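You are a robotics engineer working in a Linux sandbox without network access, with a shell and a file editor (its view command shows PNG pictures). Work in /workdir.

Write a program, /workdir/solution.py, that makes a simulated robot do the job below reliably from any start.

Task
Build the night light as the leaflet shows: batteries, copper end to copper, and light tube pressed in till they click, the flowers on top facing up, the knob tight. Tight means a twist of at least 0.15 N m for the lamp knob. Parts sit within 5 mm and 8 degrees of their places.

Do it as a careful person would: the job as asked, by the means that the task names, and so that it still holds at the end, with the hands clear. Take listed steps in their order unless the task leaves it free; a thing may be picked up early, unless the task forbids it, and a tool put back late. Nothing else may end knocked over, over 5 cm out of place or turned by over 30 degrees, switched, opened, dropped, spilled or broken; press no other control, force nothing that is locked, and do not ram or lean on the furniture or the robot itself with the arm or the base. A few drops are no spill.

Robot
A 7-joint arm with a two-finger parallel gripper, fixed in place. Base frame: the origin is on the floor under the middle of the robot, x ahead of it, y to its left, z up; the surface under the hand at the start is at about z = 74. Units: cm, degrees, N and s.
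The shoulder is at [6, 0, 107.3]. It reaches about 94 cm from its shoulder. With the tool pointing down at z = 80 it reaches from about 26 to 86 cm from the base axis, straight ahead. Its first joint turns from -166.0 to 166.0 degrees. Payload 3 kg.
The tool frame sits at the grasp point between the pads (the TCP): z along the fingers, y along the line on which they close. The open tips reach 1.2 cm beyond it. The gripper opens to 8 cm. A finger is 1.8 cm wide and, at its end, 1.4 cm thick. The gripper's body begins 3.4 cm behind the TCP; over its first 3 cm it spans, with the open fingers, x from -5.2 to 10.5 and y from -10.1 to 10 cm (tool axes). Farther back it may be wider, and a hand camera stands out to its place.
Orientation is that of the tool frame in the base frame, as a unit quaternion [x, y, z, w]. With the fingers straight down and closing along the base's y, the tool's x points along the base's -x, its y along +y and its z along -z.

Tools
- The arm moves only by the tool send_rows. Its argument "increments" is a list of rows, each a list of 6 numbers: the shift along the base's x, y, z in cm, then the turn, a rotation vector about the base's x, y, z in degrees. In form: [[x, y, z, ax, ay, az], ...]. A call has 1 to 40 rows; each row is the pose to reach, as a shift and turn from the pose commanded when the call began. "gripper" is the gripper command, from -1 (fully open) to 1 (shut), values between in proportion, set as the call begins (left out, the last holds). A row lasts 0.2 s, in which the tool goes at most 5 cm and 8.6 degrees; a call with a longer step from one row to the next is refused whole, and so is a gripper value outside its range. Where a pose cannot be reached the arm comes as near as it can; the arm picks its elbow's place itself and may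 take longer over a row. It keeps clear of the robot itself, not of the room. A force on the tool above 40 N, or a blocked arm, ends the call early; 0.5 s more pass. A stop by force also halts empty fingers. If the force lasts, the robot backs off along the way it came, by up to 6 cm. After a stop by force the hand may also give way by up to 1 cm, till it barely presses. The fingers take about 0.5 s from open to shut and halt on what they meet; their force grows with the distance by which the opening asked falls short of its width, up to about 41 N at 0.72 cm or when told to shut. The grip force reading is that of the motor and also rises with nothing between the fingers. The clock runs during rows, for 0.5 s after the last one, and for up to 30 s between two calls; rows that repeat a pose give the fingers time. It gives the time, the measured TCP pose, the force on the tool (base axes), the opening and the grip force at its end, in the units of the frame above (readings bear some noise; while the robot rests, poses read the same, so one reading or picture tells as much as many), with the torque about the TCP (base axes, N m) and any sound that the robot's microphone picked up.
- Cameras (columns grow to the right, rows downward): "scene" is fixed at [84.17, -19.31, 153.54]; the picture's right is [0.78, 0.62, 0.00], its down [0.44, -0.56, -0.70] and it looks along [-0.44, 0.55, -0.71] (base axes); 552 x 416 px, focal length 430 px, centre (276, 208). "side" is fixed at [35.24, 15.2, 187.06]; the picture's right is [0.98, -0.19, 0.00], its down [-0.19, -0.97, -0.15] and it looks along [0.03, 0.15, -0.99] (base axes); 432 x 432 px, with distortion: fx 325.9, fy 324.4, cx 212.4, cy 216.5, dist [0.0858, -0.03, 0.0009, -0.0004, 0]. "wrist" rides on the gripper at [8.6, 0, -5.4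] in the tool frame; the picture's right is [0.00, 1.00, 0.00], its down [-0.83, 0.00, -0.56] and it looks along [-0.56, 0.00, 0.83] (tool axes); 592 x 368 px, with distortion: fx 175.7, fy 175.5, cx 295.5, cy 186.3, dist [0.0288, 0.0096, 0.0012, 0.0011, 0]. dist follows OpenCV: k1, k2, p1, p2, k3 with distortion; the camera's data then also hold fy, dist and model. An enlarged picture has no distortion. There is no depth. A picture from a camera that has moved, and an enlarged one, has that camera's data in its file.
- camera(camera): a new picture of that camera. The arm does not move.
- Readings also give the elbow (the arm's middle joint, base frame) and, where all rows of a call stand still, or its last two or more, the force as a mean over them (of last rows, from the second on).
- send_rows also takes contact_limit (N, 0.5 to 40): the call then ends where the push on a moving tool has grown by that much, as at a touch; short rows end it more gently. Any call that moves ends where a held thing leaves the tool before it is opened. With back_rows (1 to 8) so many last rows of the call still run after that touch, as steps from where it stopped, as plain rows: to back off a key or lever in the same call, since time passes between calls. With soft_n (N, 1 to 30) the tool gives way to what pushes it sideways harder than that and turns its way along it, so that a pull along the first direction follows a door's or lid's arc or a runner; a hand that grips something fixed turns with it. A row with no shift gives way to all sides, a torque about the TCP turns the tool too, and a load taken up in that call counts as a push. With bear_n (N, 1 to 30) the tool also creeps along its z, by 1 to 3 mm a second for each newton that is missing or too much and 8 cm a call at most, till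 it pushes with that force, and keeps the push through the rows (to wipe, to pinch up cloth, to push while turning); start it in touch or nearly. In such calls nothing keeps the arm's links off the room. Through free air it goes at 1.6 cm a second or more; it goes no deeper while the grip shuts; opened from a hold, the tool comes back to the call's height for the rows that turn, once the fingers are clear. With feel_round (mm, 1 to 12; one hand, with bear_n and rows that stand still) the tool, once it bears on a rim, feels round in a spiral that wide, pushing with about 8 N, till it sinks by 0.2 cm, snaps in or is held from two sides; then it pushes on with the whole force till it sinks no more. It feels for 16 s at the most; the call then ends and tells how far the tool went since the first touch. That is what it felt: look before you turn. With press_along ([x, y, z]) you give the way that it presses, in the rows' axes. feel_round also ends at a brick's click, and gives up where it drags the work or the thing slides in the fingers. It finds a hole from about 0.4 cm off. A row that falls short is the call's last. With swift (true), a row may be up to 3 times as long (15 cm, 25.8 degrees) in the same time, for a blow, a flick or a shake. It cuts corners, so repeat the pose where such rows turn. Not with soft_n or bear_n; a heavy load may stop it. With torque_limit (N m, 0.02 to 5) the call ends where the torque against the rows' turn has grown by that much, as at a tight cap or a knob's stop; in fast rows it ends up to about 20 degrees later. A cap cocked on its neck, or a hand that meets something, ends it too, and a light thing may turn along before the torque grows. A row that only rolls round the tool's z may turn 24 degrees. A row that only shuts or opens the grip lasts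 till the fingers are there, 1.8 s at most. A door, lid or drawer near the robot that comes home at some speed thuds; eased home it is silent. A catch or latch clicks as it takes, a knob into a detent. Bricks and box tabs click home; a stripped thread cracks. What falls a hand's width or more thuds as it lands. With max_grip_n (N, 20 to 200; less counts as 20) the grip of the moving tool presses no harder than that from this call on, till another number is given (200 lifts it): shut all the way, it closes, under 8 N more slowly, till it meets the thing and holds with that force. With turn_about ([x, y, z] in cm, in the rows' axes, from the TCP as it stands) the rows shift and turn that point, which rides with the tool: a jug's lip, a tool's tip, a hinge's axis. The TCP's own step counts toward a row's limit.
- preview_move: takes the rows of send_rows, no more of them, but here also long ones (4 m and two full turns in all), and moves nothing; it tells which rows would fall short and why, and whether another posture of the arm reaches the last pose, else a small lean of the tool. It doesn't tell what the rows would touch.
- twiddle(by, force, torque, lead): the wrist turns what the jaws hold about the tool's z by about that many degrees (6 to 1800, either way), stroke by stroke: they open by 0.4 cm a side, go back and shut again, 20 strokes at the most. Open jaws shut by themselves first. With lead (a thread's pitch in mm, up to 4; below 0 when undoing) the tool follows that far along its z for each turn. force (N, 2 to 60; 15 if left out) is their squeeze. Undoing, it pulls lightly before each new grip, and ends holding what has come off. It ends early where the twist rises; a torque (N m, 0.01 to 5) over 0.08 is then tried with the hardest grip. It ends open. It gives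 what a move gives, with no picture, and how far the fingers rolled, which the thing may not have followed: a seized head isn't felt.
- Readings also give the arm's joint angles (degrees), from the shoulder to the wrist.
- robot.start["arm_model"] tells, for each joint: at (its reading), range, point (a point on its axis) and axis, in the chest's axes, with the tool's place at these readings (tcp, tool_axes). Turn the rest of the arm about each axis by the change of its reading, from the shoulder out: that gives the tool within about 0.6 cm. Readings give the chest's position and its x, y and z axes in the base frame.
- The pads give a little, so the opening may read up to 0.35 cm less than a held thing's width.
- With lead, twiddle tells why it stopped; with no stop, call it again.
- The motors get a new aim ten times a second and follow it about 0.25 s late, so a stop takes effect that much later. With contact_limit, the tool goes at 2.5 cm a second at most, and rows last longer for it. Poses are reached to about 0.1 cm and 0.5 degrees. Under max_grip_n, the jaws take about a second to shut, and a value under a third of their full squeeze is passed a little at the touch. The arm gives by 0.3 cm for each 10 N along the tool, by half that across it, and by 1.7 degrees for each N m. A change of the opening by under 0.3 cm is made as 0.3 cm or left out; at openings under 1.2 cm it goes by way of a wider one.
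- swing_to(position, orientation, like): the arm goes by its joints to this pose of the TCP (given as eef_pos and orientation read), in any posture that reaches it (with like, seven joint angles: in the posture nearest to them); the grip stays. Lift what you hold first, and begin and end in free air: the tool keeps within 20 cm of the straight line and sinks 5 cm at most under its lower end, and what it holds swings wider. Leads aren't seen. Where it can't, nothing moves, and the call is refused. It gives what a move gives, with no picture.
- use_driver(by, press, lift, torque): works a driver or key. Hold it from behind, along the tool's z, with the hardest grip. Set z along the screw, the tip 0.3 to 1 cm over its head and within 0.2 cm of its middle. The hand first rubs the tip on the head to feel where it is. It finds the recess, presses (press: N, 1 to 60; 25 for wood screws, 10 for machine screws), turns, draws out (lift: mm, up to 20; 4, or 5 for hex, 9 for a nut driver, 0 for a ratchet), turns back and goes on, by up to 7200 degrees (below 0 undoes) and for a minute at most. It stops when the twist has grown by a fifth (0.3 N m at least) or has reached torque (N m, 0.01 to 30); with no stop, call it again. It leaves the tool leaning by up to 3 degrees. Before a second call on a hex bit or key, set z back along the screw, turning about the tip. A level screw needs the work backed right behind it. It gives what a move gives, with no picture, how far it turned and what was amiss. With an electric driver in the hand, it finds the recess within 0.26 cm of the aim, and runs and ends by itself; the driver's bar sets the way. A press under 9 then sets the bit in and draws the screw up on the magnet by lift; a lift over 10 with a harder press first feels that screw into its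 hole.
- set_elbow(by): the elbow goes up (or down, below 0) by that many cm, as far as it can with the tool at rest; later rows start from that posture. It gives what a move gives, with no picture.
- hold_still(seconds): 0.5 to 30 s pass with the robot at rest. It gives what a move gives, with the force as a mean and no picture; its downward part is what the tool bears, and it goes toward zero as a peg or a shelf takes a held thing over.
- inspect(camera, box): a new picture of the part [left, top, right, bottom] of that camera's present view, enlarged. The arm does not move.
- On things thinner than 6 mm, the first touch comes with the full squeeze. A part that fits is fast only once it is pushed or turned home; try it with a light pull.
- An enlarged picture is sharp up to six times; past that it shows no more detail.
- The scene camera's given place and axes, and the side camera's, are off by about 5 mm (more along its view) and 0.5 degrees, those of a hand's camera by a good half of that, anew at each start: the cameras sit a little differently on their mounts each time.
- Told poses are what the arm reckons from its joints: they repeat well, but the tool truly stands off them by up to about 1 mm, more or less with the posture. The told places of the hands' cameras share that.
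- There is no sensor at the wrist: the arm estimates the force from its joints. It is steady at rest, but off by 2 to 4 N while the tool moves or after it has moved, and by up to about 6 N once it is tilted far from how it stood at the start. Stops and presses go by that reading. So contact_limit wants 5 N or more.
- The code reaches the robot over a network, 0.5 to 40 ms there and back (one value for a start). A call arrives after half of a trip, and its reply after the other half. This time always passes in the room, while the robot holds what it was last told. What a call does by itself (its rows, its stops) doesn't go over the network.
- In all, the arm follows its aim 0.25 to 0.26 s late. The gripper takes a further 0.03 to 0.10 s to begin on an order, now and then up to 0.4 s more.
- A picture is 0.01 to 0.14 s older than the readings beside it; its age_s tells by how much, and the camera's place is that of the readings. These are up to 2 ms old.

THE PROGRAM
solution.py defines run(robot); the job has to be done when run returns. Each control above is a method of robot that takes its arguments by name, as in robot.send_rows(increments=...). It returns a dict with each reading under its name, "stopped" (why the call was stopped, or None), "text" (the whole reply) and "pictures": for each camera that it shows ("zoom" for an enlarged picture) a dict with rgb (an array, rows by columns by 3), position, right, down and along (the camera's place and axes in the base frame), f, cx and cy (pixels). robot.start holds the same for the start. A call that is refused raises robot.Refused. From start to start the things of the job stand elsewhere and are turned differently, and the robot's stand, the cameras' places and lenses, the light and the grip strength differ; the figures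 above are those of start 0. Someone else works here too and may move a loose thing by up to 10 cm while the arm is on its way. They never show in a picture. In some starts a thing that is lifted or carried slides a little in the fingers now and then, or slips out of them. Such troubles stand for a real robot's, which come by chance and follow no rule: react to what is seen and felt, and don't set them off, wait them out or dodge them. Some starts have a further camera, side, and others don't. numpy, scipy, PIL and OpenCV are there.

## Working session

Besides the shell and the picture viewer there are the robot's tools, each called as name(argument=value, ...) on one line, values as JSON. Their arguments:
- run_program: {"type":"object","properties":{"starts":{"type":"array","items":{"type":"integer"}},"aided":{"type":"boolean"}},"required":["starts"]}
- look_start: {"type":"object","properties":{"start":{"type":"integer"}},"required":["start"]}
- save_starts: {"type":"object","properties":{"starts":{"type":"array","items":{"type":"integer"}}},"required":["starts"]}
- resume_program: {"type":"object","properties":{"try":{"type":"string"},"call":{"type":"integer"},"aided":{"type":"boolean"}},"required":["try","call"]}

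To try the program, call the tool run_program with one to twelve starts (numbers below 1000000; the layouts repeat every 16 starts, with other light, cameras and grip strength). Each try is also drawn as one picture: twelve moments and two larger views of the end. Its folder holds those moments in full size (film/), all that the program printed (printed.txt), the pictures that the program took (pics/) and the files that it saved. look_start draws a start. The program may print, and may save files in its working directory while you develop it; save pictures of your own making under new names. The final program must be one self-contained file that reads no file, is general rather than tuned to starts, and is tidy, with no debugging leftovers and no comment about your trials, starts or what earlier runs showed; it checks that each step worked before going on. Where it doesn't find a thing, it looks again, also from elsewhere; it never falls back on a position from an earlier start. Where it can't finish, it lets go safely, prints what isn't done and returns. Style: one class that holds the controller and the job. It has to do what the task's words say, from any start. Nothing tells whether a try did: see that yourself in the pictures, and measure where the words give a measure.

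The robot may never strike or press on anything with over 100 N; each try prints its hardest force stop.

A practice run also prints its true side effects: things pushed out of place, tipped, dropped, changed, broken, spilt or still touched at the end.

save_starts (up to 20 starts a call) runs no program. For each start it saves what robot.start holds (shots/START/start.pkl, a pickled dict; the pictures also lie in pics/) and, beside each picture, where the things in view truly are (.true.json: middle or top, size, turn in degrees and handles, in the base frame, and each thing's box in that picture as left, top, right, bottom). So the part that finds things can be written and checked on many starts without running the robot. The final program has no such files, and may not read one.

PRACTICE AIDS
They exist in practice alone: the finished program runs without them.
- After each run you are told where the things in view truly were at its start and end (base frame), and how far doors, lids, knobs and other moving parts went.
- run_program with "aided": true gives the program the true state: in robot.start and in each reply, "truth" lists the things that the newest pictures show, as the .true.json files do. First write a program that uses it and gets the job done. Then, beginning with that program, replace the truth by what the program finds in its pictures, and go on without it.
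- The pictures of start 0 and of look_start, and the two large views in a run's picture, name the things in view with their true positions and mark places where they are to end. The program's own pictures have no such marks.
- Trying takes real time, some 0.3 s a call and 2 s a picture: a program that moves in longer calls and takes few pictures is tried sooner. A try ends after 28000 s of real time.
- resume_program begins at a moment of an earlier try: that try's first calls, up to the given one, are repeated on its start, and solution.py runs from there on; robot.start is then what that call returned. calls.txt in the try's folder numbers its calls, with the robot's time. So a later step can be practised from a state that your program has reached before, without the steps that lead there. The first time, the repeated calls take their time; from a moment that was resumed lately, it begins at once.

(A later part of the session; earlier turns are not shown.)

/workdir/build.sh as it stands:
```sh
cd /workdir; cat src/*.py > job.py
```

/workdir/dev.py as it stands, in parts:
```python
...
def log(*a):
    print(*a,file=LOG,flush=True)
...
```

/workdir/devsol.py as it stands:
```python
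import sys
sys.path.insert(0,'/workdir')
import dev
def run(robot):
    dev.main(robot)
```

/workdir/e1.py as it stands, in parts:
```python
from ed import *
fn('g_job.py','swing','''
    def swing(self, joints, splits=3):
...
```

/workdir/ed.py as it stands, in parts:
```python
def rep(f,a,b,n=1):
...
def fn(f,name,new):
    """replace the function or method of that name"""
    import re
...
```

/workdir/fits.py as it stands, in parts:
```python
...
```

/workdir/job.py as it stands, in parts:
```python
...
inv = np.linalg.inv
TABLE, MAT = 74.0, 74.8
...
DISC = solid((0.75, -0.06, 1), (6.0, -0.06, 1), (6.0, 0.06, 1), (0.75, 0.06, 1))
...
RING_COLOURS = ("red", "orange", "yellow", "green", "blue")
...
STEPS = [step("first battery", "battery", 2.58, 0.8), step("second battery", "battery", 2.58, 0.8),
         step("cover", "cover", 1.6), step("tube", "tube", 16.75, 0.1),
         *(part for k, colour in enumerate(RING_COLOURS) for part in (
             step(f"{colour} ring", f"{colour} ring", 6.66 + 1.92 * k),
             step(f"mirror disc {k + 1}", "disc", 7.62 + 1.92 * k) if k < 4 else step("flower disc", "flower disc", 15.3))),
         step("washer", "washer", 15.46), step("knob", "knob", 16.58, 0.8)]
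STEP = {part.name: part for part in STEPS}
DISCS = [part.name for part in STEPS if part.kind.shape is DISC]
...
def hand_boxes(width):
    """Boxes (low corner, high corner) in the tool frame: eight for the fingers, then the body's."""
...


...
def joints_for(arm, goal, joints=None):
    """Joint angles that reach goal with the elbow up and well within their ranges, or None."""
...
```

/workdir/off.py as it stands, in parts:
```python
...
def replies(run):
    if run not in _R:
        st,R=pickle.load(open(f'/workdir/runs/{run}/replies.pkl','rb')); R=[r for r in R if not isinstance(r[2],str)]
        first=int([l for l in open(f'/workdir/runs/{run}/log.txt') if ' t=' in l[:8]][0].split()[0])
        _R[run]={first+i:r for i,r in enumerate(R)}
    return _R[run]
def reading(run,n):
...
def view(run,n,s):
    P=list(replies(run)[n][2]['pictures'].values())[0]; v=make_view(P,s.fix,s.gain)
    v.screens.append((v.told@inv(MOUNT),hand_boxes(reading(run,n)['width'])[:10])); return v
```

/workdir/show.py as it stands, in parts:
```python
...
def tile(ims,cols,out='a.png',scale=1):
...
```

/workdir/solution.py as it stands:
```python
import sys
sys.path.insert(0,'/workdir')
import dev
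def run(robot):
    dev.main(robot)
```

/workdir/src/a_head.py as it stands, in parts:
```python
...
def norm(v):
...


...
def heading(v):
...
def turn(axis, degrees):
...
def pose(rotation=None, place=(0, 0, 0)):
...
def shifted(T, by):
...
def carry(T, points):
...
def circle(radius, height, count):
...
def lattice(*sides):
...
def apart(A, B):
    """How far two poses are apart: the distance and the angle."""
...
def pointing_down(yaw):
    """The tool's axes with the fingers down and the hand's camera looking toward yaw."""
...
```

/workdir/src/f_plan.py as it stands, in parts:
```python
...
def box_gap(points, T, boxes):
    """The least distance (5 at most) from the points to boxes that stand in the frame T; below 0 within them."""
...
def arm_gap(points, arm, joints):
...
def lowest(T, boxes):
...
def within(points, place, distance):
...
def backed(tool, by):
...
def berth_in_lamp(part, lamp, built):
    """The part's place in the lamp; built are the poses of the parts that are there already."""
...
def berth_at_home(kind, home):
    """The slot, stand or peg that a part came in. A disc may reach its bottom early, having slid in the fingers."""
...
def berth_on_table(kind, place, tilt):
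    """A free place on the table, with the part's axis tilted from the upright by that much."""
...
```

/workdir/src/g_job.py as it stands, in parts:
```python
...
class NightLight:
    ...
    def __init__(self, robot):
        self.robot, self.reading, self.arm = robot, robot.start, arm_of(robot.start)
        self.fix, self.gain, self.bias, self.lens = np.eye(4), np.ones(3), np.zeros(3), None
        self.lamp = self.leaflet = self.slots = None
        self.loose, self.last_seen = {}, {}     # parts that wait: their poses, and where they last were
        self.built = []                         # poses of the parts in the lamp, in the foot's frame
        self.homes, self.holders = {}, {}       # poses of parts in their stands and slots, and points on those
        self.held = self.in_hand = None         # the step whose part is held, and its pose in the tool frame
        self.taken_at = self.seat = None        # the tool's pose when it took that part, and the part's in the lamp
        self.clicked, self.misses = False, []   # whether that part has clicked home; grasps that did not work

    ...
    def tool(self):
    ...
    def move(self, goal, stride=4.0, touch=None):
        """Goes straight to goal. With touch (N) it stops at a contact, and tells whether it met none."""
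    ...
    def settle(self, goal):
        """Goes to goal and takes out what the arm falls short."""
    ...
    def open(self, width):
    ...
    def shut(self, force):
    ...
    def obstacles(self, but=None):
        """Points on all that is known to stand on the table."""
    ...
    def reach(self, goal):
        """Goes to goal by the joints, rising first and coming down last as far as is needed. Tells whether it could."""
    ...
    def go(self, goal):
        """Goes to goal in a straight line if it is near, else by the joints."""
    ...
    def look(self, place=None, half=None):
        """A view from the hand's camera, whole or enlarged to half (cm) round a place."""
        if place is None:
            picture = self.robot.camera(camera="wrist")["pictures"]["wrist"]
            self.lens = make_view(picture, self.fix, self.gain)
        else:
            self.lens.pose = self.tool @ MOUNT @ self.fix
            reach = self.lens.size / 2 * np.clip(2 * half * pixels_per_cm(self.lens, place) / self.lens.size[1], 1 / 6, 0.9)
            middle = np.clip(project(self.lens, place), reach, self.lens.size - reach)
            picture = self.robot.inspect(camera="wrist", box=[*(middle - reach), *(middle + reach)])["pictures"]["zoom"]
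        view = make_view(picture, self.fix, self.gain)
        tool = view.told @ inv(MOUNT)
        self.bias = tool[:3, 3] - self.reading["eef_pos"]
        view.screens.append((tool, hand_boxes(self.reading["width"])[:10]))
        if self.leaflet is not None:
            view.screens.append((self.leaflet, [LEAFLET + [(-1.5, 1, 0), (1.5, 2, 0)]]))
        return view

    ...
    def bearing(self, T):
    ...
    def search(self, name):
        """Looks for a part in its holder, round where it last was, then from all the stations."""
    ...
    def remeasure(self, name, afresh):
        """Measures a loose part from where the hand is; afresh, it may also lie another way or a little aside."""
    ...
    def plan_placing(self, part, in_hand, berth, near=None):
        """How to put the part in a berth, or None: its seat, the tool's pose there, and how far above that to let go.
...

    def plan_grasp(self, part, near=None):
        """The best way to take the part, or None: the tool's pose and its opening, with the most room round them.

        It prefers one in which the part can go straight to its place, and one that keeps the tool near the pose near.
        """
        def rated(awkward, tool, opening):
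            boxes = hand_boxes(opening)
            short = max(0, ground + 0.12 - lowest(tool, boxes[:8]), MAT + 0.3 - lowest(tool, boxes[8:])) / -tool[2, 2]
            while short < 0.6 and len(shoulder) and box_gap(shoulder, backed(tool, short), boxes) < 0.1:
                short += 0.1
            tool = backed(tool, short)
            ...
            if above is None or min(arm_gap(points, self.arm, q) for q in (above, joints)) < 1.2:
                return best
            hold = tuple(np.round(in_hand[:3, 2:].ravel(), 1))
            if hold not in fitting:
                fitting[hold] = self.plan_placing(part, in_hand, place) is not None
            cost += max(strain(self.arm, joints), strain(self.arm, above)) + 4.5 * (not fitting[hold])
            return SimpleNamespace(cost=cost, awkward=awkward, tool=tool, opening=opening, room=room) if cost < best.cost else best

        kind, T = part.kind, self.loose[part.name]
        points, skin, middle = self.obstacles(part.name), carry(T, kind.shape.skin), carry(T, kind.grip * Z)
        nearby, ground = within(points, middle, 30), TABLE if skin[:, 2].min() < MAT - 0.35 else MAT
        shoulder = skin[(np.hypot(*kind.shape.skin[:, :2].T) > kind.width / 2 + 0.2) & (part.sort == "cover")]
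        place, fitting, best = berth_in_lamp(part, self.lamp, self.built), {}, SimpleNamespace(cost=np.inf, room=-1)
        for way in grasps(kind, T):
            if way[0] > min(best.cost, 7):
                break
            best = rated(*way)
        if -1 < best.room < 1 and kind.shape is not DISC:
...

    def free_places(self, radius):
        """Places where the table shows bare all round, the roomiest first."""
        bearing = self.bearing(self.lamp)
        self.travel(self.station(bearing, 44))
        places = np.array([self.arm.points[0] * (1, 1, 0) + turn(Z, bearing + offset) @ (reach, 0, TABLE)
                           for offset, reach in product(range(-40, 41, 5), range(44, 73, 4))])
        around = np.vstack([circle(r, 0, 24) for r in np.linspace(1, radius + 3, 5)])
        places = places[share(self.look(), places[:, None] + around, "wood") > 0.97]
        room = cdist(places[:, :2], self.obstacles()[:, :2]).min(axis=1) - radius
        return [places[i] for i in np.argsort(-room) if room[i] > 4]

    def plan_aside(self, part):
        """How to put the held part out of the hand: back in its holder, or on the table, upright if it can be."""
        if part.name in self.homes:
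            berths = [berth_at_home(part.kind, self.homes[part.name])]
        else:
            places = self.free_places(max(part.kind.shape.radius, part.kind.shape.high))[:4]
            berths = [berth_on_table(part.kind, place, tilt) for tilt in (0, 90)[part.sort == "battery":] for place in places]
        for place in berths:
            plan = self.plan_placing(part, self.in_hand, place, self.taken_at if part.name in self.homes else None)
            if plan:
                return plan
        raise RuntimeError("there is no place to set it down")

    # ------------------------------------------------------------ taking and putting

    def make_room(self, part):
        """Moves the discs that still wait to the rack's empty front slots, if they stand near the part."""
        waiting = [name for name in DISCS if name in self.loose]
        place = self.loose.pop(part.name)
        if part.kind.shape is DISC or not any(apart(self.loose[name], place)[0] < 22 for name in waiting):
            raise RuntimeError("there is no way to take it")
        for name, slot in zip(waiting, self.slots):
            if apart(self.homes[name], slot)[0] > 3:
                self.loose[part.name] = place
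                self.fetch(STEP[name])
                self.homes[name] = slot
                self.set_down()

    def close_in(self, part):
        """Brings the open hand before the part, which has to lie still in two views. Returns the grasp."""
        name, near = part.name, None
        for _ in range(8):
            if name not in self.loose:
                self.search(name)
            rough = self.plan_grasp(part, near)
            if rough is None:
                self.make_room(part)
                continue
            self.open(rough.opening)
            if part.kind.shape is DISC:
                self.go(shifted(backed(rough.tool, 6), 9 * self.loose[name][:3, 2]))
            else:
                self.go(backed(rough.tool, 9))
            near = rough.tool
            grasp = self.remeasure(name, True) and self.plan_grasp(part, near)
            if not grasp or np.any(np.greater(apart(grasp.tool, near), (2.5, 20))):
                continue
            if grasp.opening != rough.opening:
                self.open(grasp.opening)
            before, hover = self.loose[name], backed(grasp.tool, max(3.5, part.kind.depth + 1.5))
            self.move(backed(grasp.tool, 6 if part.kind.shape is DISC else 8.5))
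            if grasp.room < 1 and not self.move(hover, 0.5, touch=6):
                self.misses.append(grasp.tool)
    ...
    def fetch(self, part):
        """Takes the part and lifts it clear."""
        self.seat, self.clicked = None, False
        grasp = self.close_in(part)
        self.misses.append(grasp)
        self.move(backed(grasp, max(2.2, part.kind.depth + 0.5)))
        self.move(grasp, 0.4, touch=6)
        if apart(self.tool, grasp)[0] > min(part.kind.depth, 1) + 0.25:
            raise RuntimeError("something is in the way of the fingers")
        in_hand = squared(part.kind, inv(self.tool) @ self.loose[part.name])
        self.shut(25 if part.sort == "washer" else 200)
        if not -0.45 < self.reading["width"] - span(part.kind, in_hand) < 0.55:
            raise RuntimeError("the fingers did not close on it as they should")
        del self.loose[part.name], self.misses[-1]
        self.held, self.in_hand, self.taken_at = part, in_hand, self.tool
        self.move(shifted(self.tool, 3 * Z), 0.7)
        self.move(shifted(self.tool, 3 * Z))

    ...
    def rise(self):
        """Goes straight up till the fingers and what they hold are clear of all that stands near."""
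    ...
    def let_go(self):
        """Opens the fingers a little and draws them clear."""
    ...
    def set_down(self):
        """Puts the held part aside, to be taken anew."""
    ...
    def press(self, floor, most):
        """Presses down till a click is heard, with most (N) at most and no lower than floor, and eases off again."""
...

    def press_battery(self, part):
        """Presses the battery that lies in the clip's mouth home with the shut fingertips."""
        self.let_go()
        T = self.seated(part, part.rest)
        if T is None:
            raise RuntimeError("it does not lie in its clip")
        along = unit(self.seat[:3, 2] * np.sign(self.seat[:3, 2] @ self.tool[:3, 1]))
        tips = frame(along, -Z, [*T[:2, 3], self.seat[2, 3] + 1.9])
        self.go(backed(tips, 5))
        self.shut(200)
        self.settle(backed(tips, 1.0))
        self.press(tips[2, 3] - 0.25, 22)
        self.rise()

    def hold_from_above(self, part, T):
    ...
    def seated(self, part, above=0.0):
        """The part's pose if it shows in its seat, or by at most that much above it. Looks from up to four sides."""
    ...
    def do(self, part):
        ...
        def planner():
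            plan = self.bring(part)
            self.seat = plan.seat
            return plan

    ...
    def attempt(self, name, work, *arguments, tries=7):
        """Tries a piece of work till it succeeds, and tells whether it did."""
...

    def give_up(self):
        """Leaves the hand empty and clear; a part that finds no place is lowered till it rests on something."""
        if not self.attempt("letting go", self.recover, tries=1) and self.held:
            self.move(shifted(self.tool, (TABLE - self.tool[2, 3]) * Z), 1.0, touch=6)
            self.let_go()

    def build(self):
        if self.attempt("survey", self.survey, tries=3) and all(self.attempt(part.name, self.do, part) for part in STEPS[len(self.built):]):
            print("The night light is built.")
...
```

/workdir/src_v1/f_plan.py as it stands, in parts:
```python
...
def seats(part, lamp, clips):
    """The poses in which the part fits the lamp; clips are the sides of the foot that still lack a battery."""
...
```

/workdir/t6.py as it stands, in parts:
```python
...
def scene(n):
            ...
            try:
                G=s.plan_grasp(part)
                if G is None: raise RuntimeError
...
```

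View /workdir/a.png

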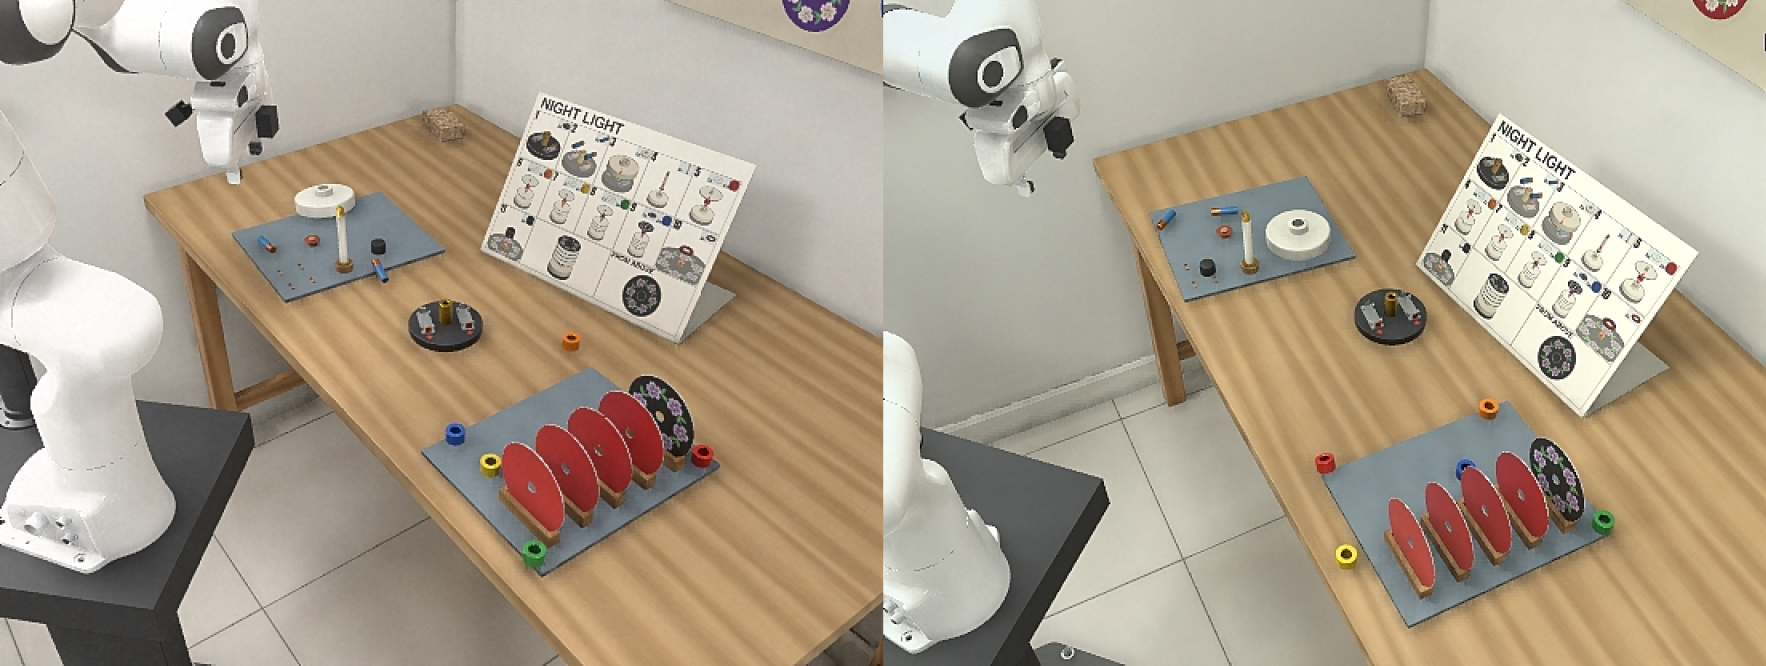

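```bash
cd /workdir && export OMP_NUM_THREADS=1 && python3 - <<'E'
from ed import *
fn('g_job.py','plan_aside','''
    def plan_aside(self, part):
        """How to put the held part out of the hand: in its holder, on the bare table, or back where it lay."""
        kind, plans = part.kind, []
        if part.name not in self.homes:
            places = self.free_places(max(kind.shape.radius, kind.shape.high))[:4]
            plans = (self.plan_placing(part, self.in_hand, berth_on_table(kind, place, tilt))
                     for tilt in (0, 90)[part.sort == "battery":] for place in places)
        home = berth_at_home(kind, self.homes.get(part.name, self.taken_from))
        plan = next(filter(None, plans), None) or self.plan_placing(part, self.in_hand, home, self.taken_at)
        if plan is None:
            raise RuntimeError("there is no place to set it down")
        return plan
''')
rep('g_job.py','''        self.taken_at = self.seat = None        # the tool's pose when it took that part, and the part's in the lamp
''','''        self.taken_at = self.taken_from = None  # the tool's pose when it took that part, and the part's
        self.put_at = self.seat = None          # the same where it is put in the lamp
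''')
rep('g_job.py','''        del self.loose[part.name], self.misses[-1]
        self.held, self.in_hand, self.taken_at = part, in_hand, self.tool
''','''        self.misses.pop()
        self.held, self.in_hand, self.taken_at, self.taken_from = part, in_hand, self.tool, self.loose.pop(part.name)
''')
rep('g_job.py','''            self.seat = plan.seat
''','''            self.put_at, self.seat = plan.tool, plan.seat
''')
fn('g_job.py','press_battery','''
    def press_battery(self, part):
        """Presses the battery that lies in the clip's mouth home with the shut fingertips."""
        self.let_go()
        T = self.seated(part, part.rest)
        if T is None:
            raise RuntimeError("it does not lie in its clip")
        tips = backed(pose(self.put_at[:3, :3], [*T[:2, 3], self.seat[2, 3]]), 1.9)
        self.go(shifted(tips, 5 * Z))
        self.shut(200)
        self.settle(shifted(tips, Z))
        self.press(tips[2, 3] - 0.25, 22)
        self.rise()
''')
fn('g_job.py','give_up','''
    def give_up(self):
        """Leaves the hand empty and clear; a part that finds no place is lowered where it was taken."""
        if not self.attempt("letting go", self.recover, tries=1) and self.held:
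            self.reach(shifted(self.taken_at, 8 * Z))
            self.move(shifted(self.tool, (TABLE - self.tool[2, 3]) * Z), 1.0, touch=6)
            self.let_go()
''')
rep('g_job.py','''        view.screens.append((tool, hand_boxes(self.reading["width"])[:10]))
''','''        view.screens.append((tool, hand_boxes(self.reading["width"])[:10]))
''')
E
sh build.sh; python3 - <<'E'
from t6 import *
import matplotlib; 
E
python3 - <<'E'
from t6 import *
for n in range(16):
    s=scene(n); D=s.loose[DISCS[4]]; out=[]
    for c in RING_COLOURS:
        T=s.loose.get(c+' ring')
        if T is None: out.append(' '*15); continue
        p=carry(inv(D),T[:3,3]); out.append(f'{p[0]:6.1f},{-p[2]:5.1f} r{norm((T[:3,3]-s.arm.points[0])[:2]):.0f}')
    print(n,' | '.join(out), f'flower r{norm((D[:3,3]-s.arm.points[0])[:2]):.0f} lamp r{norm((s.lamp[:3,3]-s.arm.points[0])[:2]):.0f}')
E
python3 fits.py 024_start1 18-22
```

```text
0  -10.5,-25.3 r52 |  -26.2, -3.0 r68 |   -1.6,-27.3 r55 |  -16.4, -8.3 r65 |  -12.5,-19.8 r56 flower r79 lamp r65
1  -19.4, -9.7 r66 |  -26.0,  8.4 r83 |   -9.6,-16.7 r64 |  -10.4, -7.5 r72 |  -18.4, -4.2 r72 flower r83 lamp r74
2  -17.1, -5.7 r67 |  -19.7,  2.9 r75 |  -18.5,-26.8 r46 |  -10.5,-24.5 r51 |  -10.9, -8.3 r66 flower r78 lamp r70
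3   -9.7,-23.0 r45 |   -4.5,  8.7 r75 |  -17.7,-25.5 r39 |  -16.6,-13.8 r50 |    2.1,-26.1 r50 flower r69 lamp r57
4   -9.5,-13.6 r64 |  -13.5,  6.4 r81 |   -9.9,-19.0 r59 |  -11.1, -8.7 r68 |   -9.4,-27.4 r52 flower r80 lamp r68
5  -17.7,-17.2 r55 |  -11.9,  2.4 r75 |  -16.8, -3.8 r68 |  -10.9,-13.0 r62 |   -7.0,-26.3 r53 flower r79 lamp r63
6  -18.6,-17.3 r49 |  -11.0,  3.7 r72 |   -4.2,-25.7 r48 |  -10.1, -7.6 r61 |   -9.5,-15.4 r54 flower r72 lamp r65
7    6.6,-25.7 r65 |  -17.8,  8.4 r78 |  -10.5,-19.1 r57 |  -10.8, -6.7 r67 |  -18.3,-24.7 r48 flower r79 lamp r59
8  -14.6,-25.9 r40 |  -10.8, 18.8 r85 |   -9.2,-25.8 r41 |  -10.0,-14.3 r52 |  -13.5,-20.8 r45 flower r69 lamp r61
9  -19.7,-25.1 r52 |  -17.9,  1.4 r79 |   -4.9,-29.1 r52 |    5.8,  4.8 r87 |   -9.5, -7.6 r71 flower r81 lamp r78
10    5.3,  3.8 r78 |  -25.1,  7.1 r72 |  -10.0,-20.9 r49 |    4.8,-25.7 r54 |  -17.8,-21.1 r46 flower r72 lamp r59
11  -11.0,-14.1 r55 |   -5.1, 19.3 r88 |  -17.3,-23.3 r44 |  -12.7, -8.9 r59 |  -10.2,-22.1 r47 flower r72 lamp r60
12    2.9,-25.5 r61 |  -26.8, -2.5 r77 |  -14.9,-26.3 r54 |  -10.7,-14.2 r67 |  -18.4,-19.1 r61 flower r83 lamp r70
13    3.6,-27.4 r59 |  -17.7,  2.4 r78 |  -15.1,-12.3 r64 |  -10.9,-22.8 r55 |   -5.0,-26.3 r55 flower r81 lamp r72
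14  -10.9,-27.1 r47 |  -15.2,  9.5 r77 |   12.1,-21.0 r67 |  -11.9,-17.7 r54 |  -16.8,-13.2 r56 flower r75 lamp r61
15  -14.7,-20.3 r55 |  -17.4,  5.5 r79 |  -10.0,-20.3 r58 |  -11.4,-10.9 r65 |   -9.5,-15.4 r62 flower r80 lamp r69
5Traceback (most recent call last):
  File "<stdin>", line 2, in <module>
ModuleNotFoundError: No module named 'matplotlib'
```

View /workdir/a.png

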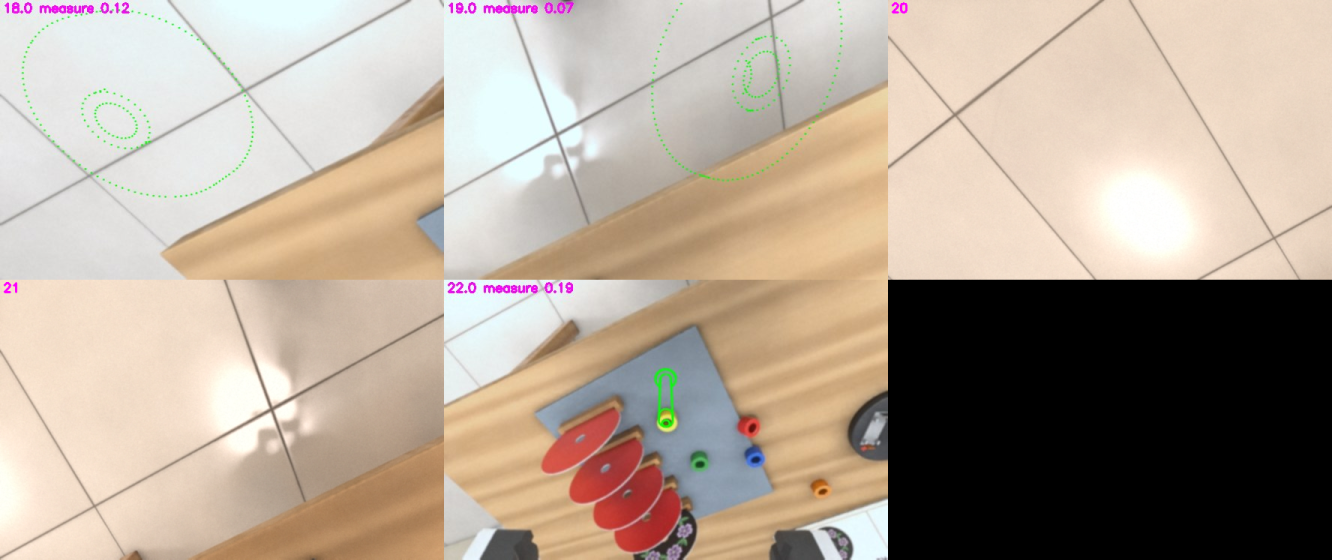

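```bash
cd /workdir && export OMP_NUM_THREADS=1 && grep -n "=== do" runs/024_start2/log.txt | tail -8; python3 - <<'E'
from off import *
import re
run='024_start2'
L=open(f'runs/{run}/log.txt').read()
n=int(re.search(r'=== do flower disc \(state (\d+)',L).group(1))
R=replies(run); ims=[]
for k in range(n,n+12):
    P=R[k][2].get('pictures')
    if P: ims.append(list(P.values())[0]['rgb'])
n=int(re.search(r'=== do mirror disc 3 \(state (\d+)',L).group(1))
for k in range(n+1,n+12):
    P=R[k][2].get('pictures')
    if P: ims.append(list(P.values())[0]['rgb'])
show.tile(ims[1:5],2,'a.png',1)
E
```

```text
548:=== do yellow ring (state 315)
591:=== do mirror disc 3 (state 342)
640:=== do green ring (state 375)
682:=== do mirror disc 4 (state 401)
730:=== do blue ring (state 433)
773:=== do flower disc (state 460)
811:=== do washer (state 485)
854:=== do knob (state 511)
```

View /workdir/a.png

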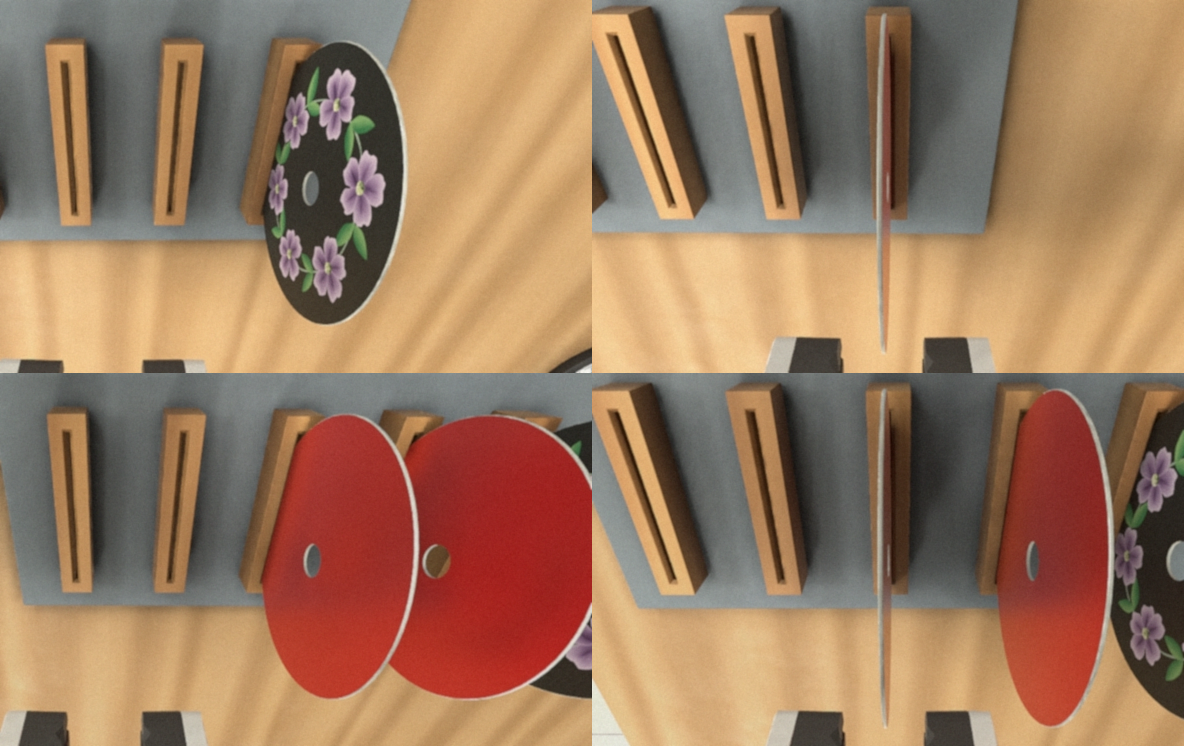

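```bash
cd /workdir && export OMP_NUM_THREADS=1 && python3 - <<'E'
from ed import *
rep('g_job.py','''    def free_places(self, radius):''','''    def plan_drag(self, part):
        """How to draw a hemmed-in part to where it can be taken: the tool's pose with a fingertip on it, and the way."""
        T, points, boxes = self.loose[part.name], self.obstacles(part.name), hand_boxes(8)
        skin = carry(T, part.kind.shape.skin)
        top, corners = np.r_[skin[:, :2].mean(0), skin[:, 2].max()], lattice((-0.7, 0.7), (-5.2, 5.2), (1.2,))
        nearby, ways = within(points, top, 32), circle(5, 0, 12)
        leans = [pointing_down(yaw) @ turn(X, roll) @ turn(Y, pitch)
                 for yaw, roll, pitch in product(range(0, 360, 12), (-24, -16, 16, 24), (-20, -10, 10, 20))]
        tools = [pose(R, top - R @ corners[(corners @ R[2]).argmin()]) for R in leans]
        worth = cdist(top + ways, points).min(axis=1) - 0.2 * np.linalg.norm(top + ways - self.arm.points[0], axis=1)
        for way in ways[np.argsort(-worth)][:6]:
            path = (9 * Z, 4 * Z, -0.5 * Z, way / 2, way, way + 6 * Z)
            rooms = [min(box_gap(nearby, shifted(tool, by), boxes) for by in path) for tool in tools]
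            for i in np.argsort(rooms)[::-1]:
                if rooms[i] < 0.4:
                    break
                postures = (joints_for(self.arm, shifted(tools[i], by)) for by in path)
                if all(q is not None and arm_gap(points, self.arm, q) > 1.2 for q in postures):
                    if self.plan_grasp(part, shifted(T, way)):
                        return tools[i], way
                    break
        raise RuntimeError("there is no way to take it")

    def free_places(self, radius):''')
rep('g_job.py','''    def plan_grasp(self, part, near=None):
        """The best way to take the part, or None: the tool's pose and its opening, with the most room round them.
''','''    def plan_grasp(self, part, T, near=None):
        """The best way to take the part at T, or None: the tool's pose and its opening, with the most room round them.
''')
rep('g_job.py','''        kind, T = part.kind, self.loose[part.name]
        points, skin, middle = self.obstacles(part.name), carry(T, kind.shape.skin), carry(T, kind.grip * Z)''','''        kind = part.kind
        points, skin, middle = self.obstacles(part.name), carry(T, kind.shape.skin), carry(T, kind.grip * Z)''')
rep('g_job.py','rough = self.plan_grasp(part, near)','rough = self.plan_grasp(part, self.loose[name], near)')
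rep('g_job.py','and self.plan_grasp(part, near)','and self.plan_grasp(part, self.loose[name], near)')
fn('g_job.py','make_room','''
    def drag(self, part):
        """Draws a part into the open with one fingertip."""
        tool, way = self.plan_drag(part)
        self.open(8)
        self.go(shifted(tool, 9 * Z))
        before = self.loose[part.name]
        if self.remeasure(part.name, True) and apart(self.loose[part.name], before)[0] < 1:
            tool, way = self.plan_drag(part)
            self.go(shifted(tool, 9 * Z))
            self.move(shifted(tool, Z), 0.5, touch=6)
            self.move(shifted(tool, -0.8 * Z), 0.15, touch=5)
            self.move(shifted(self.tool, way), 0.3, touch=12)
            self.move(shifted(self.tool, 9 * Z), 1.0)
            self.last_seen[part.name] = shifted(self.loose.pop(part.name), way)

    def make_room(self, part):
        """Frees a hemmed-in part: the discs near it go to the rack's empty front slots, or it is dragged away."""
        waiting, place = [name for name in DISCS if name in self.loose], self.loose[part.name]
        moves = [(name, slot) for name, slot in zip(waiting, self.slots) if apart(self.homes[name], slot)[0] > 3]
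        if part.kind.shape is DISC:
            del self.loose[part.name]
        elif any(apart(self.loose[name], place)[0] < 22 for name, _ in moves):
            for name, slot in moves:
                self.fetch(STEP[name])
                self.homes[name] = slot
                self.set_down()
        else:
            self.drag(part)
''')
E
sh build.sh; sed -i 's/G=s.plan_grasp(part)/G=s.plan_grasp(part,T)/' t6.py; python3 - <<'E'
from t6 import *
s=scene(10)
for part in STEPS[:4]:
    s.loose.pop(part.name,None); s.built.append(inv(s.lamp)@berth_in_lamp(part,s.lamp,s.built).seats[0])
part=STEP['red ring']; t0=time.time()
print(s.plan_grasp(part,s.loose[part.name]),time.time()-t0)
tool,way=s.plan_drag(part); print(time.time()-t0)
D=s.loose[DISCS[4]]
print(inv(D)@tool, way@D[:3,:3], box_gap(s.obstacles(part.name),tool,hand_boxes(8)), joints_for(s.arm,tool))
E
```

```text
namespace(cost=np.float64(15.036459655232626), awkward=np.float64(5.683333333333334), tool=array([[-0.64, -0.76,  0.04, 82.61],
       [-0.76,  0.64, -0.1 , 20.75],
       [ 0.05, -0.09, -0.99, 76.95],
       [ 0.  ,  0.  ,  0.  ,  1.  ]]), opening=np.float64(7.843738686810295), room=0.2237833321679683) 33.87892150878906Traceback (most recent call last):
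  File "<stdin>", line 7, in <module>
  File "/workdir/job.py", line 1323, in plan_drag
    raise RuntimeError("there is no way to take it")
RuntimeError: there is no way to take it
```

```bash
cd /workdir && export OMP_NUM_THREADS=1 && python3 - <<'E'
from t6 import *
s=scene(10)
for part in STEPS[:4]:
    s.loose.pop(part.name,None); s.built.append(inv(s.lamp)@berth_in_lamp(part,s.lamp,s.built).seats[0])
part=STEP['red ring']; D=s.loose[DISCS[4]]
T, points, boxes = s.loose[part.name], s.obstacles(part.name), hand_boxes(8)
skin = carry(T, part.kind.shape.skin)
top, corners = np.r_[skin[:, :2].mean(0), skin[:, 2].max()], lattice((-0.7, 0.7), (-5.2, 5.2), (1.2,))
nearby, ways = within(points, top, 32), circle(5, 0, 12)
print(s.arm.points[0], top, heading(-D[:3,2]), s.bearing(T))
for w in (8,0):
  boxes=hand_boxes(w); corners = lattice((-0.7, 0.7), (-1.2-w/2, 1.2+w/2), (1.2,))
  P=list(product(range(0, 360, 12), (-32,-24, -16,-8,8, 16, 24,32), (-45,-30,-20, -10,-3,3, 10, 20,30,45)))
  leans = [pointing_down(yaw) @ turn(X, roll) @ turn(Y, pitch) for yaw, roll, pitch in P]
  tools = [pose(R, top - R @ corners[(corners @ R[2]).argmin()]) for R in leans]
  res=[]
  for p,t in zip(P,tools):
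    r=min(box_gap(nearby, shifted(t, by), boxes) for by in (9*Z,4*Z,-.5*Z)); r2=min(box_gap(nearby, backed(t, by), boxes) for by in (9,4,-.5))
    if max(r,r2)>0.2 and lowest(t,boxes[8:])>MAT+.5:
        q=joints_for(s.arm,t); q2=joints_for(s.arm,shifted(t,9*Z)); q3=joints_for(s.arm,backed(t,9))
        if q is not None: res.append((r,r2,p[0]-heading(-D[:3,2]),p[1],p[2],q2 is not None,q3 is not None,arm_gap(points,s.arm,q),q[3]))
  res.sort(key=lambda r:-max(r[:2])); print(w,len(res)); print(np.array(res[:14]))
E
```

```text
[  6.     0.   107.31] [80.9 21.7 76.6] 44.819256815590975 16.157339864587932
8 6
[[  0.51   0.53 159.18  -8.     3.     1.     1.     2.35  55.79]
 [  0.3    0.3  171.18  -8.     3.     1.     1.     2.71  52.31]
 [  0.3    0.3   -8.82   8.    -3.     1.     1.     2.71  52.38]
 [  0.22   0.25 183.18  -8.     3.     1.     1.     3.02  47.54]
 [  0.22   0.23   3.18   8.    -3.     1.     1.     3.02  48.74]
 [  0.21   0.06  15.18  32.    20.     1.     1.     2.78  44.75]]
0 0
[]
```

```bash
cd /workdir && export OMP_NUM_THREADS=1 && python3 - <<'E'
from ed import *
rep('g_job.py','product(range(0, 360, 12), (-24, -16, 16, 24), (-20, -10, 10, 20))','product(range(0, 360, 12), (-20, -8, 8, 20), (-15, -3, 3, 15))')
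E
sh build.sh; cp devsol.py solution.py; python3 -c "import job"
```

```text
(no output)
```

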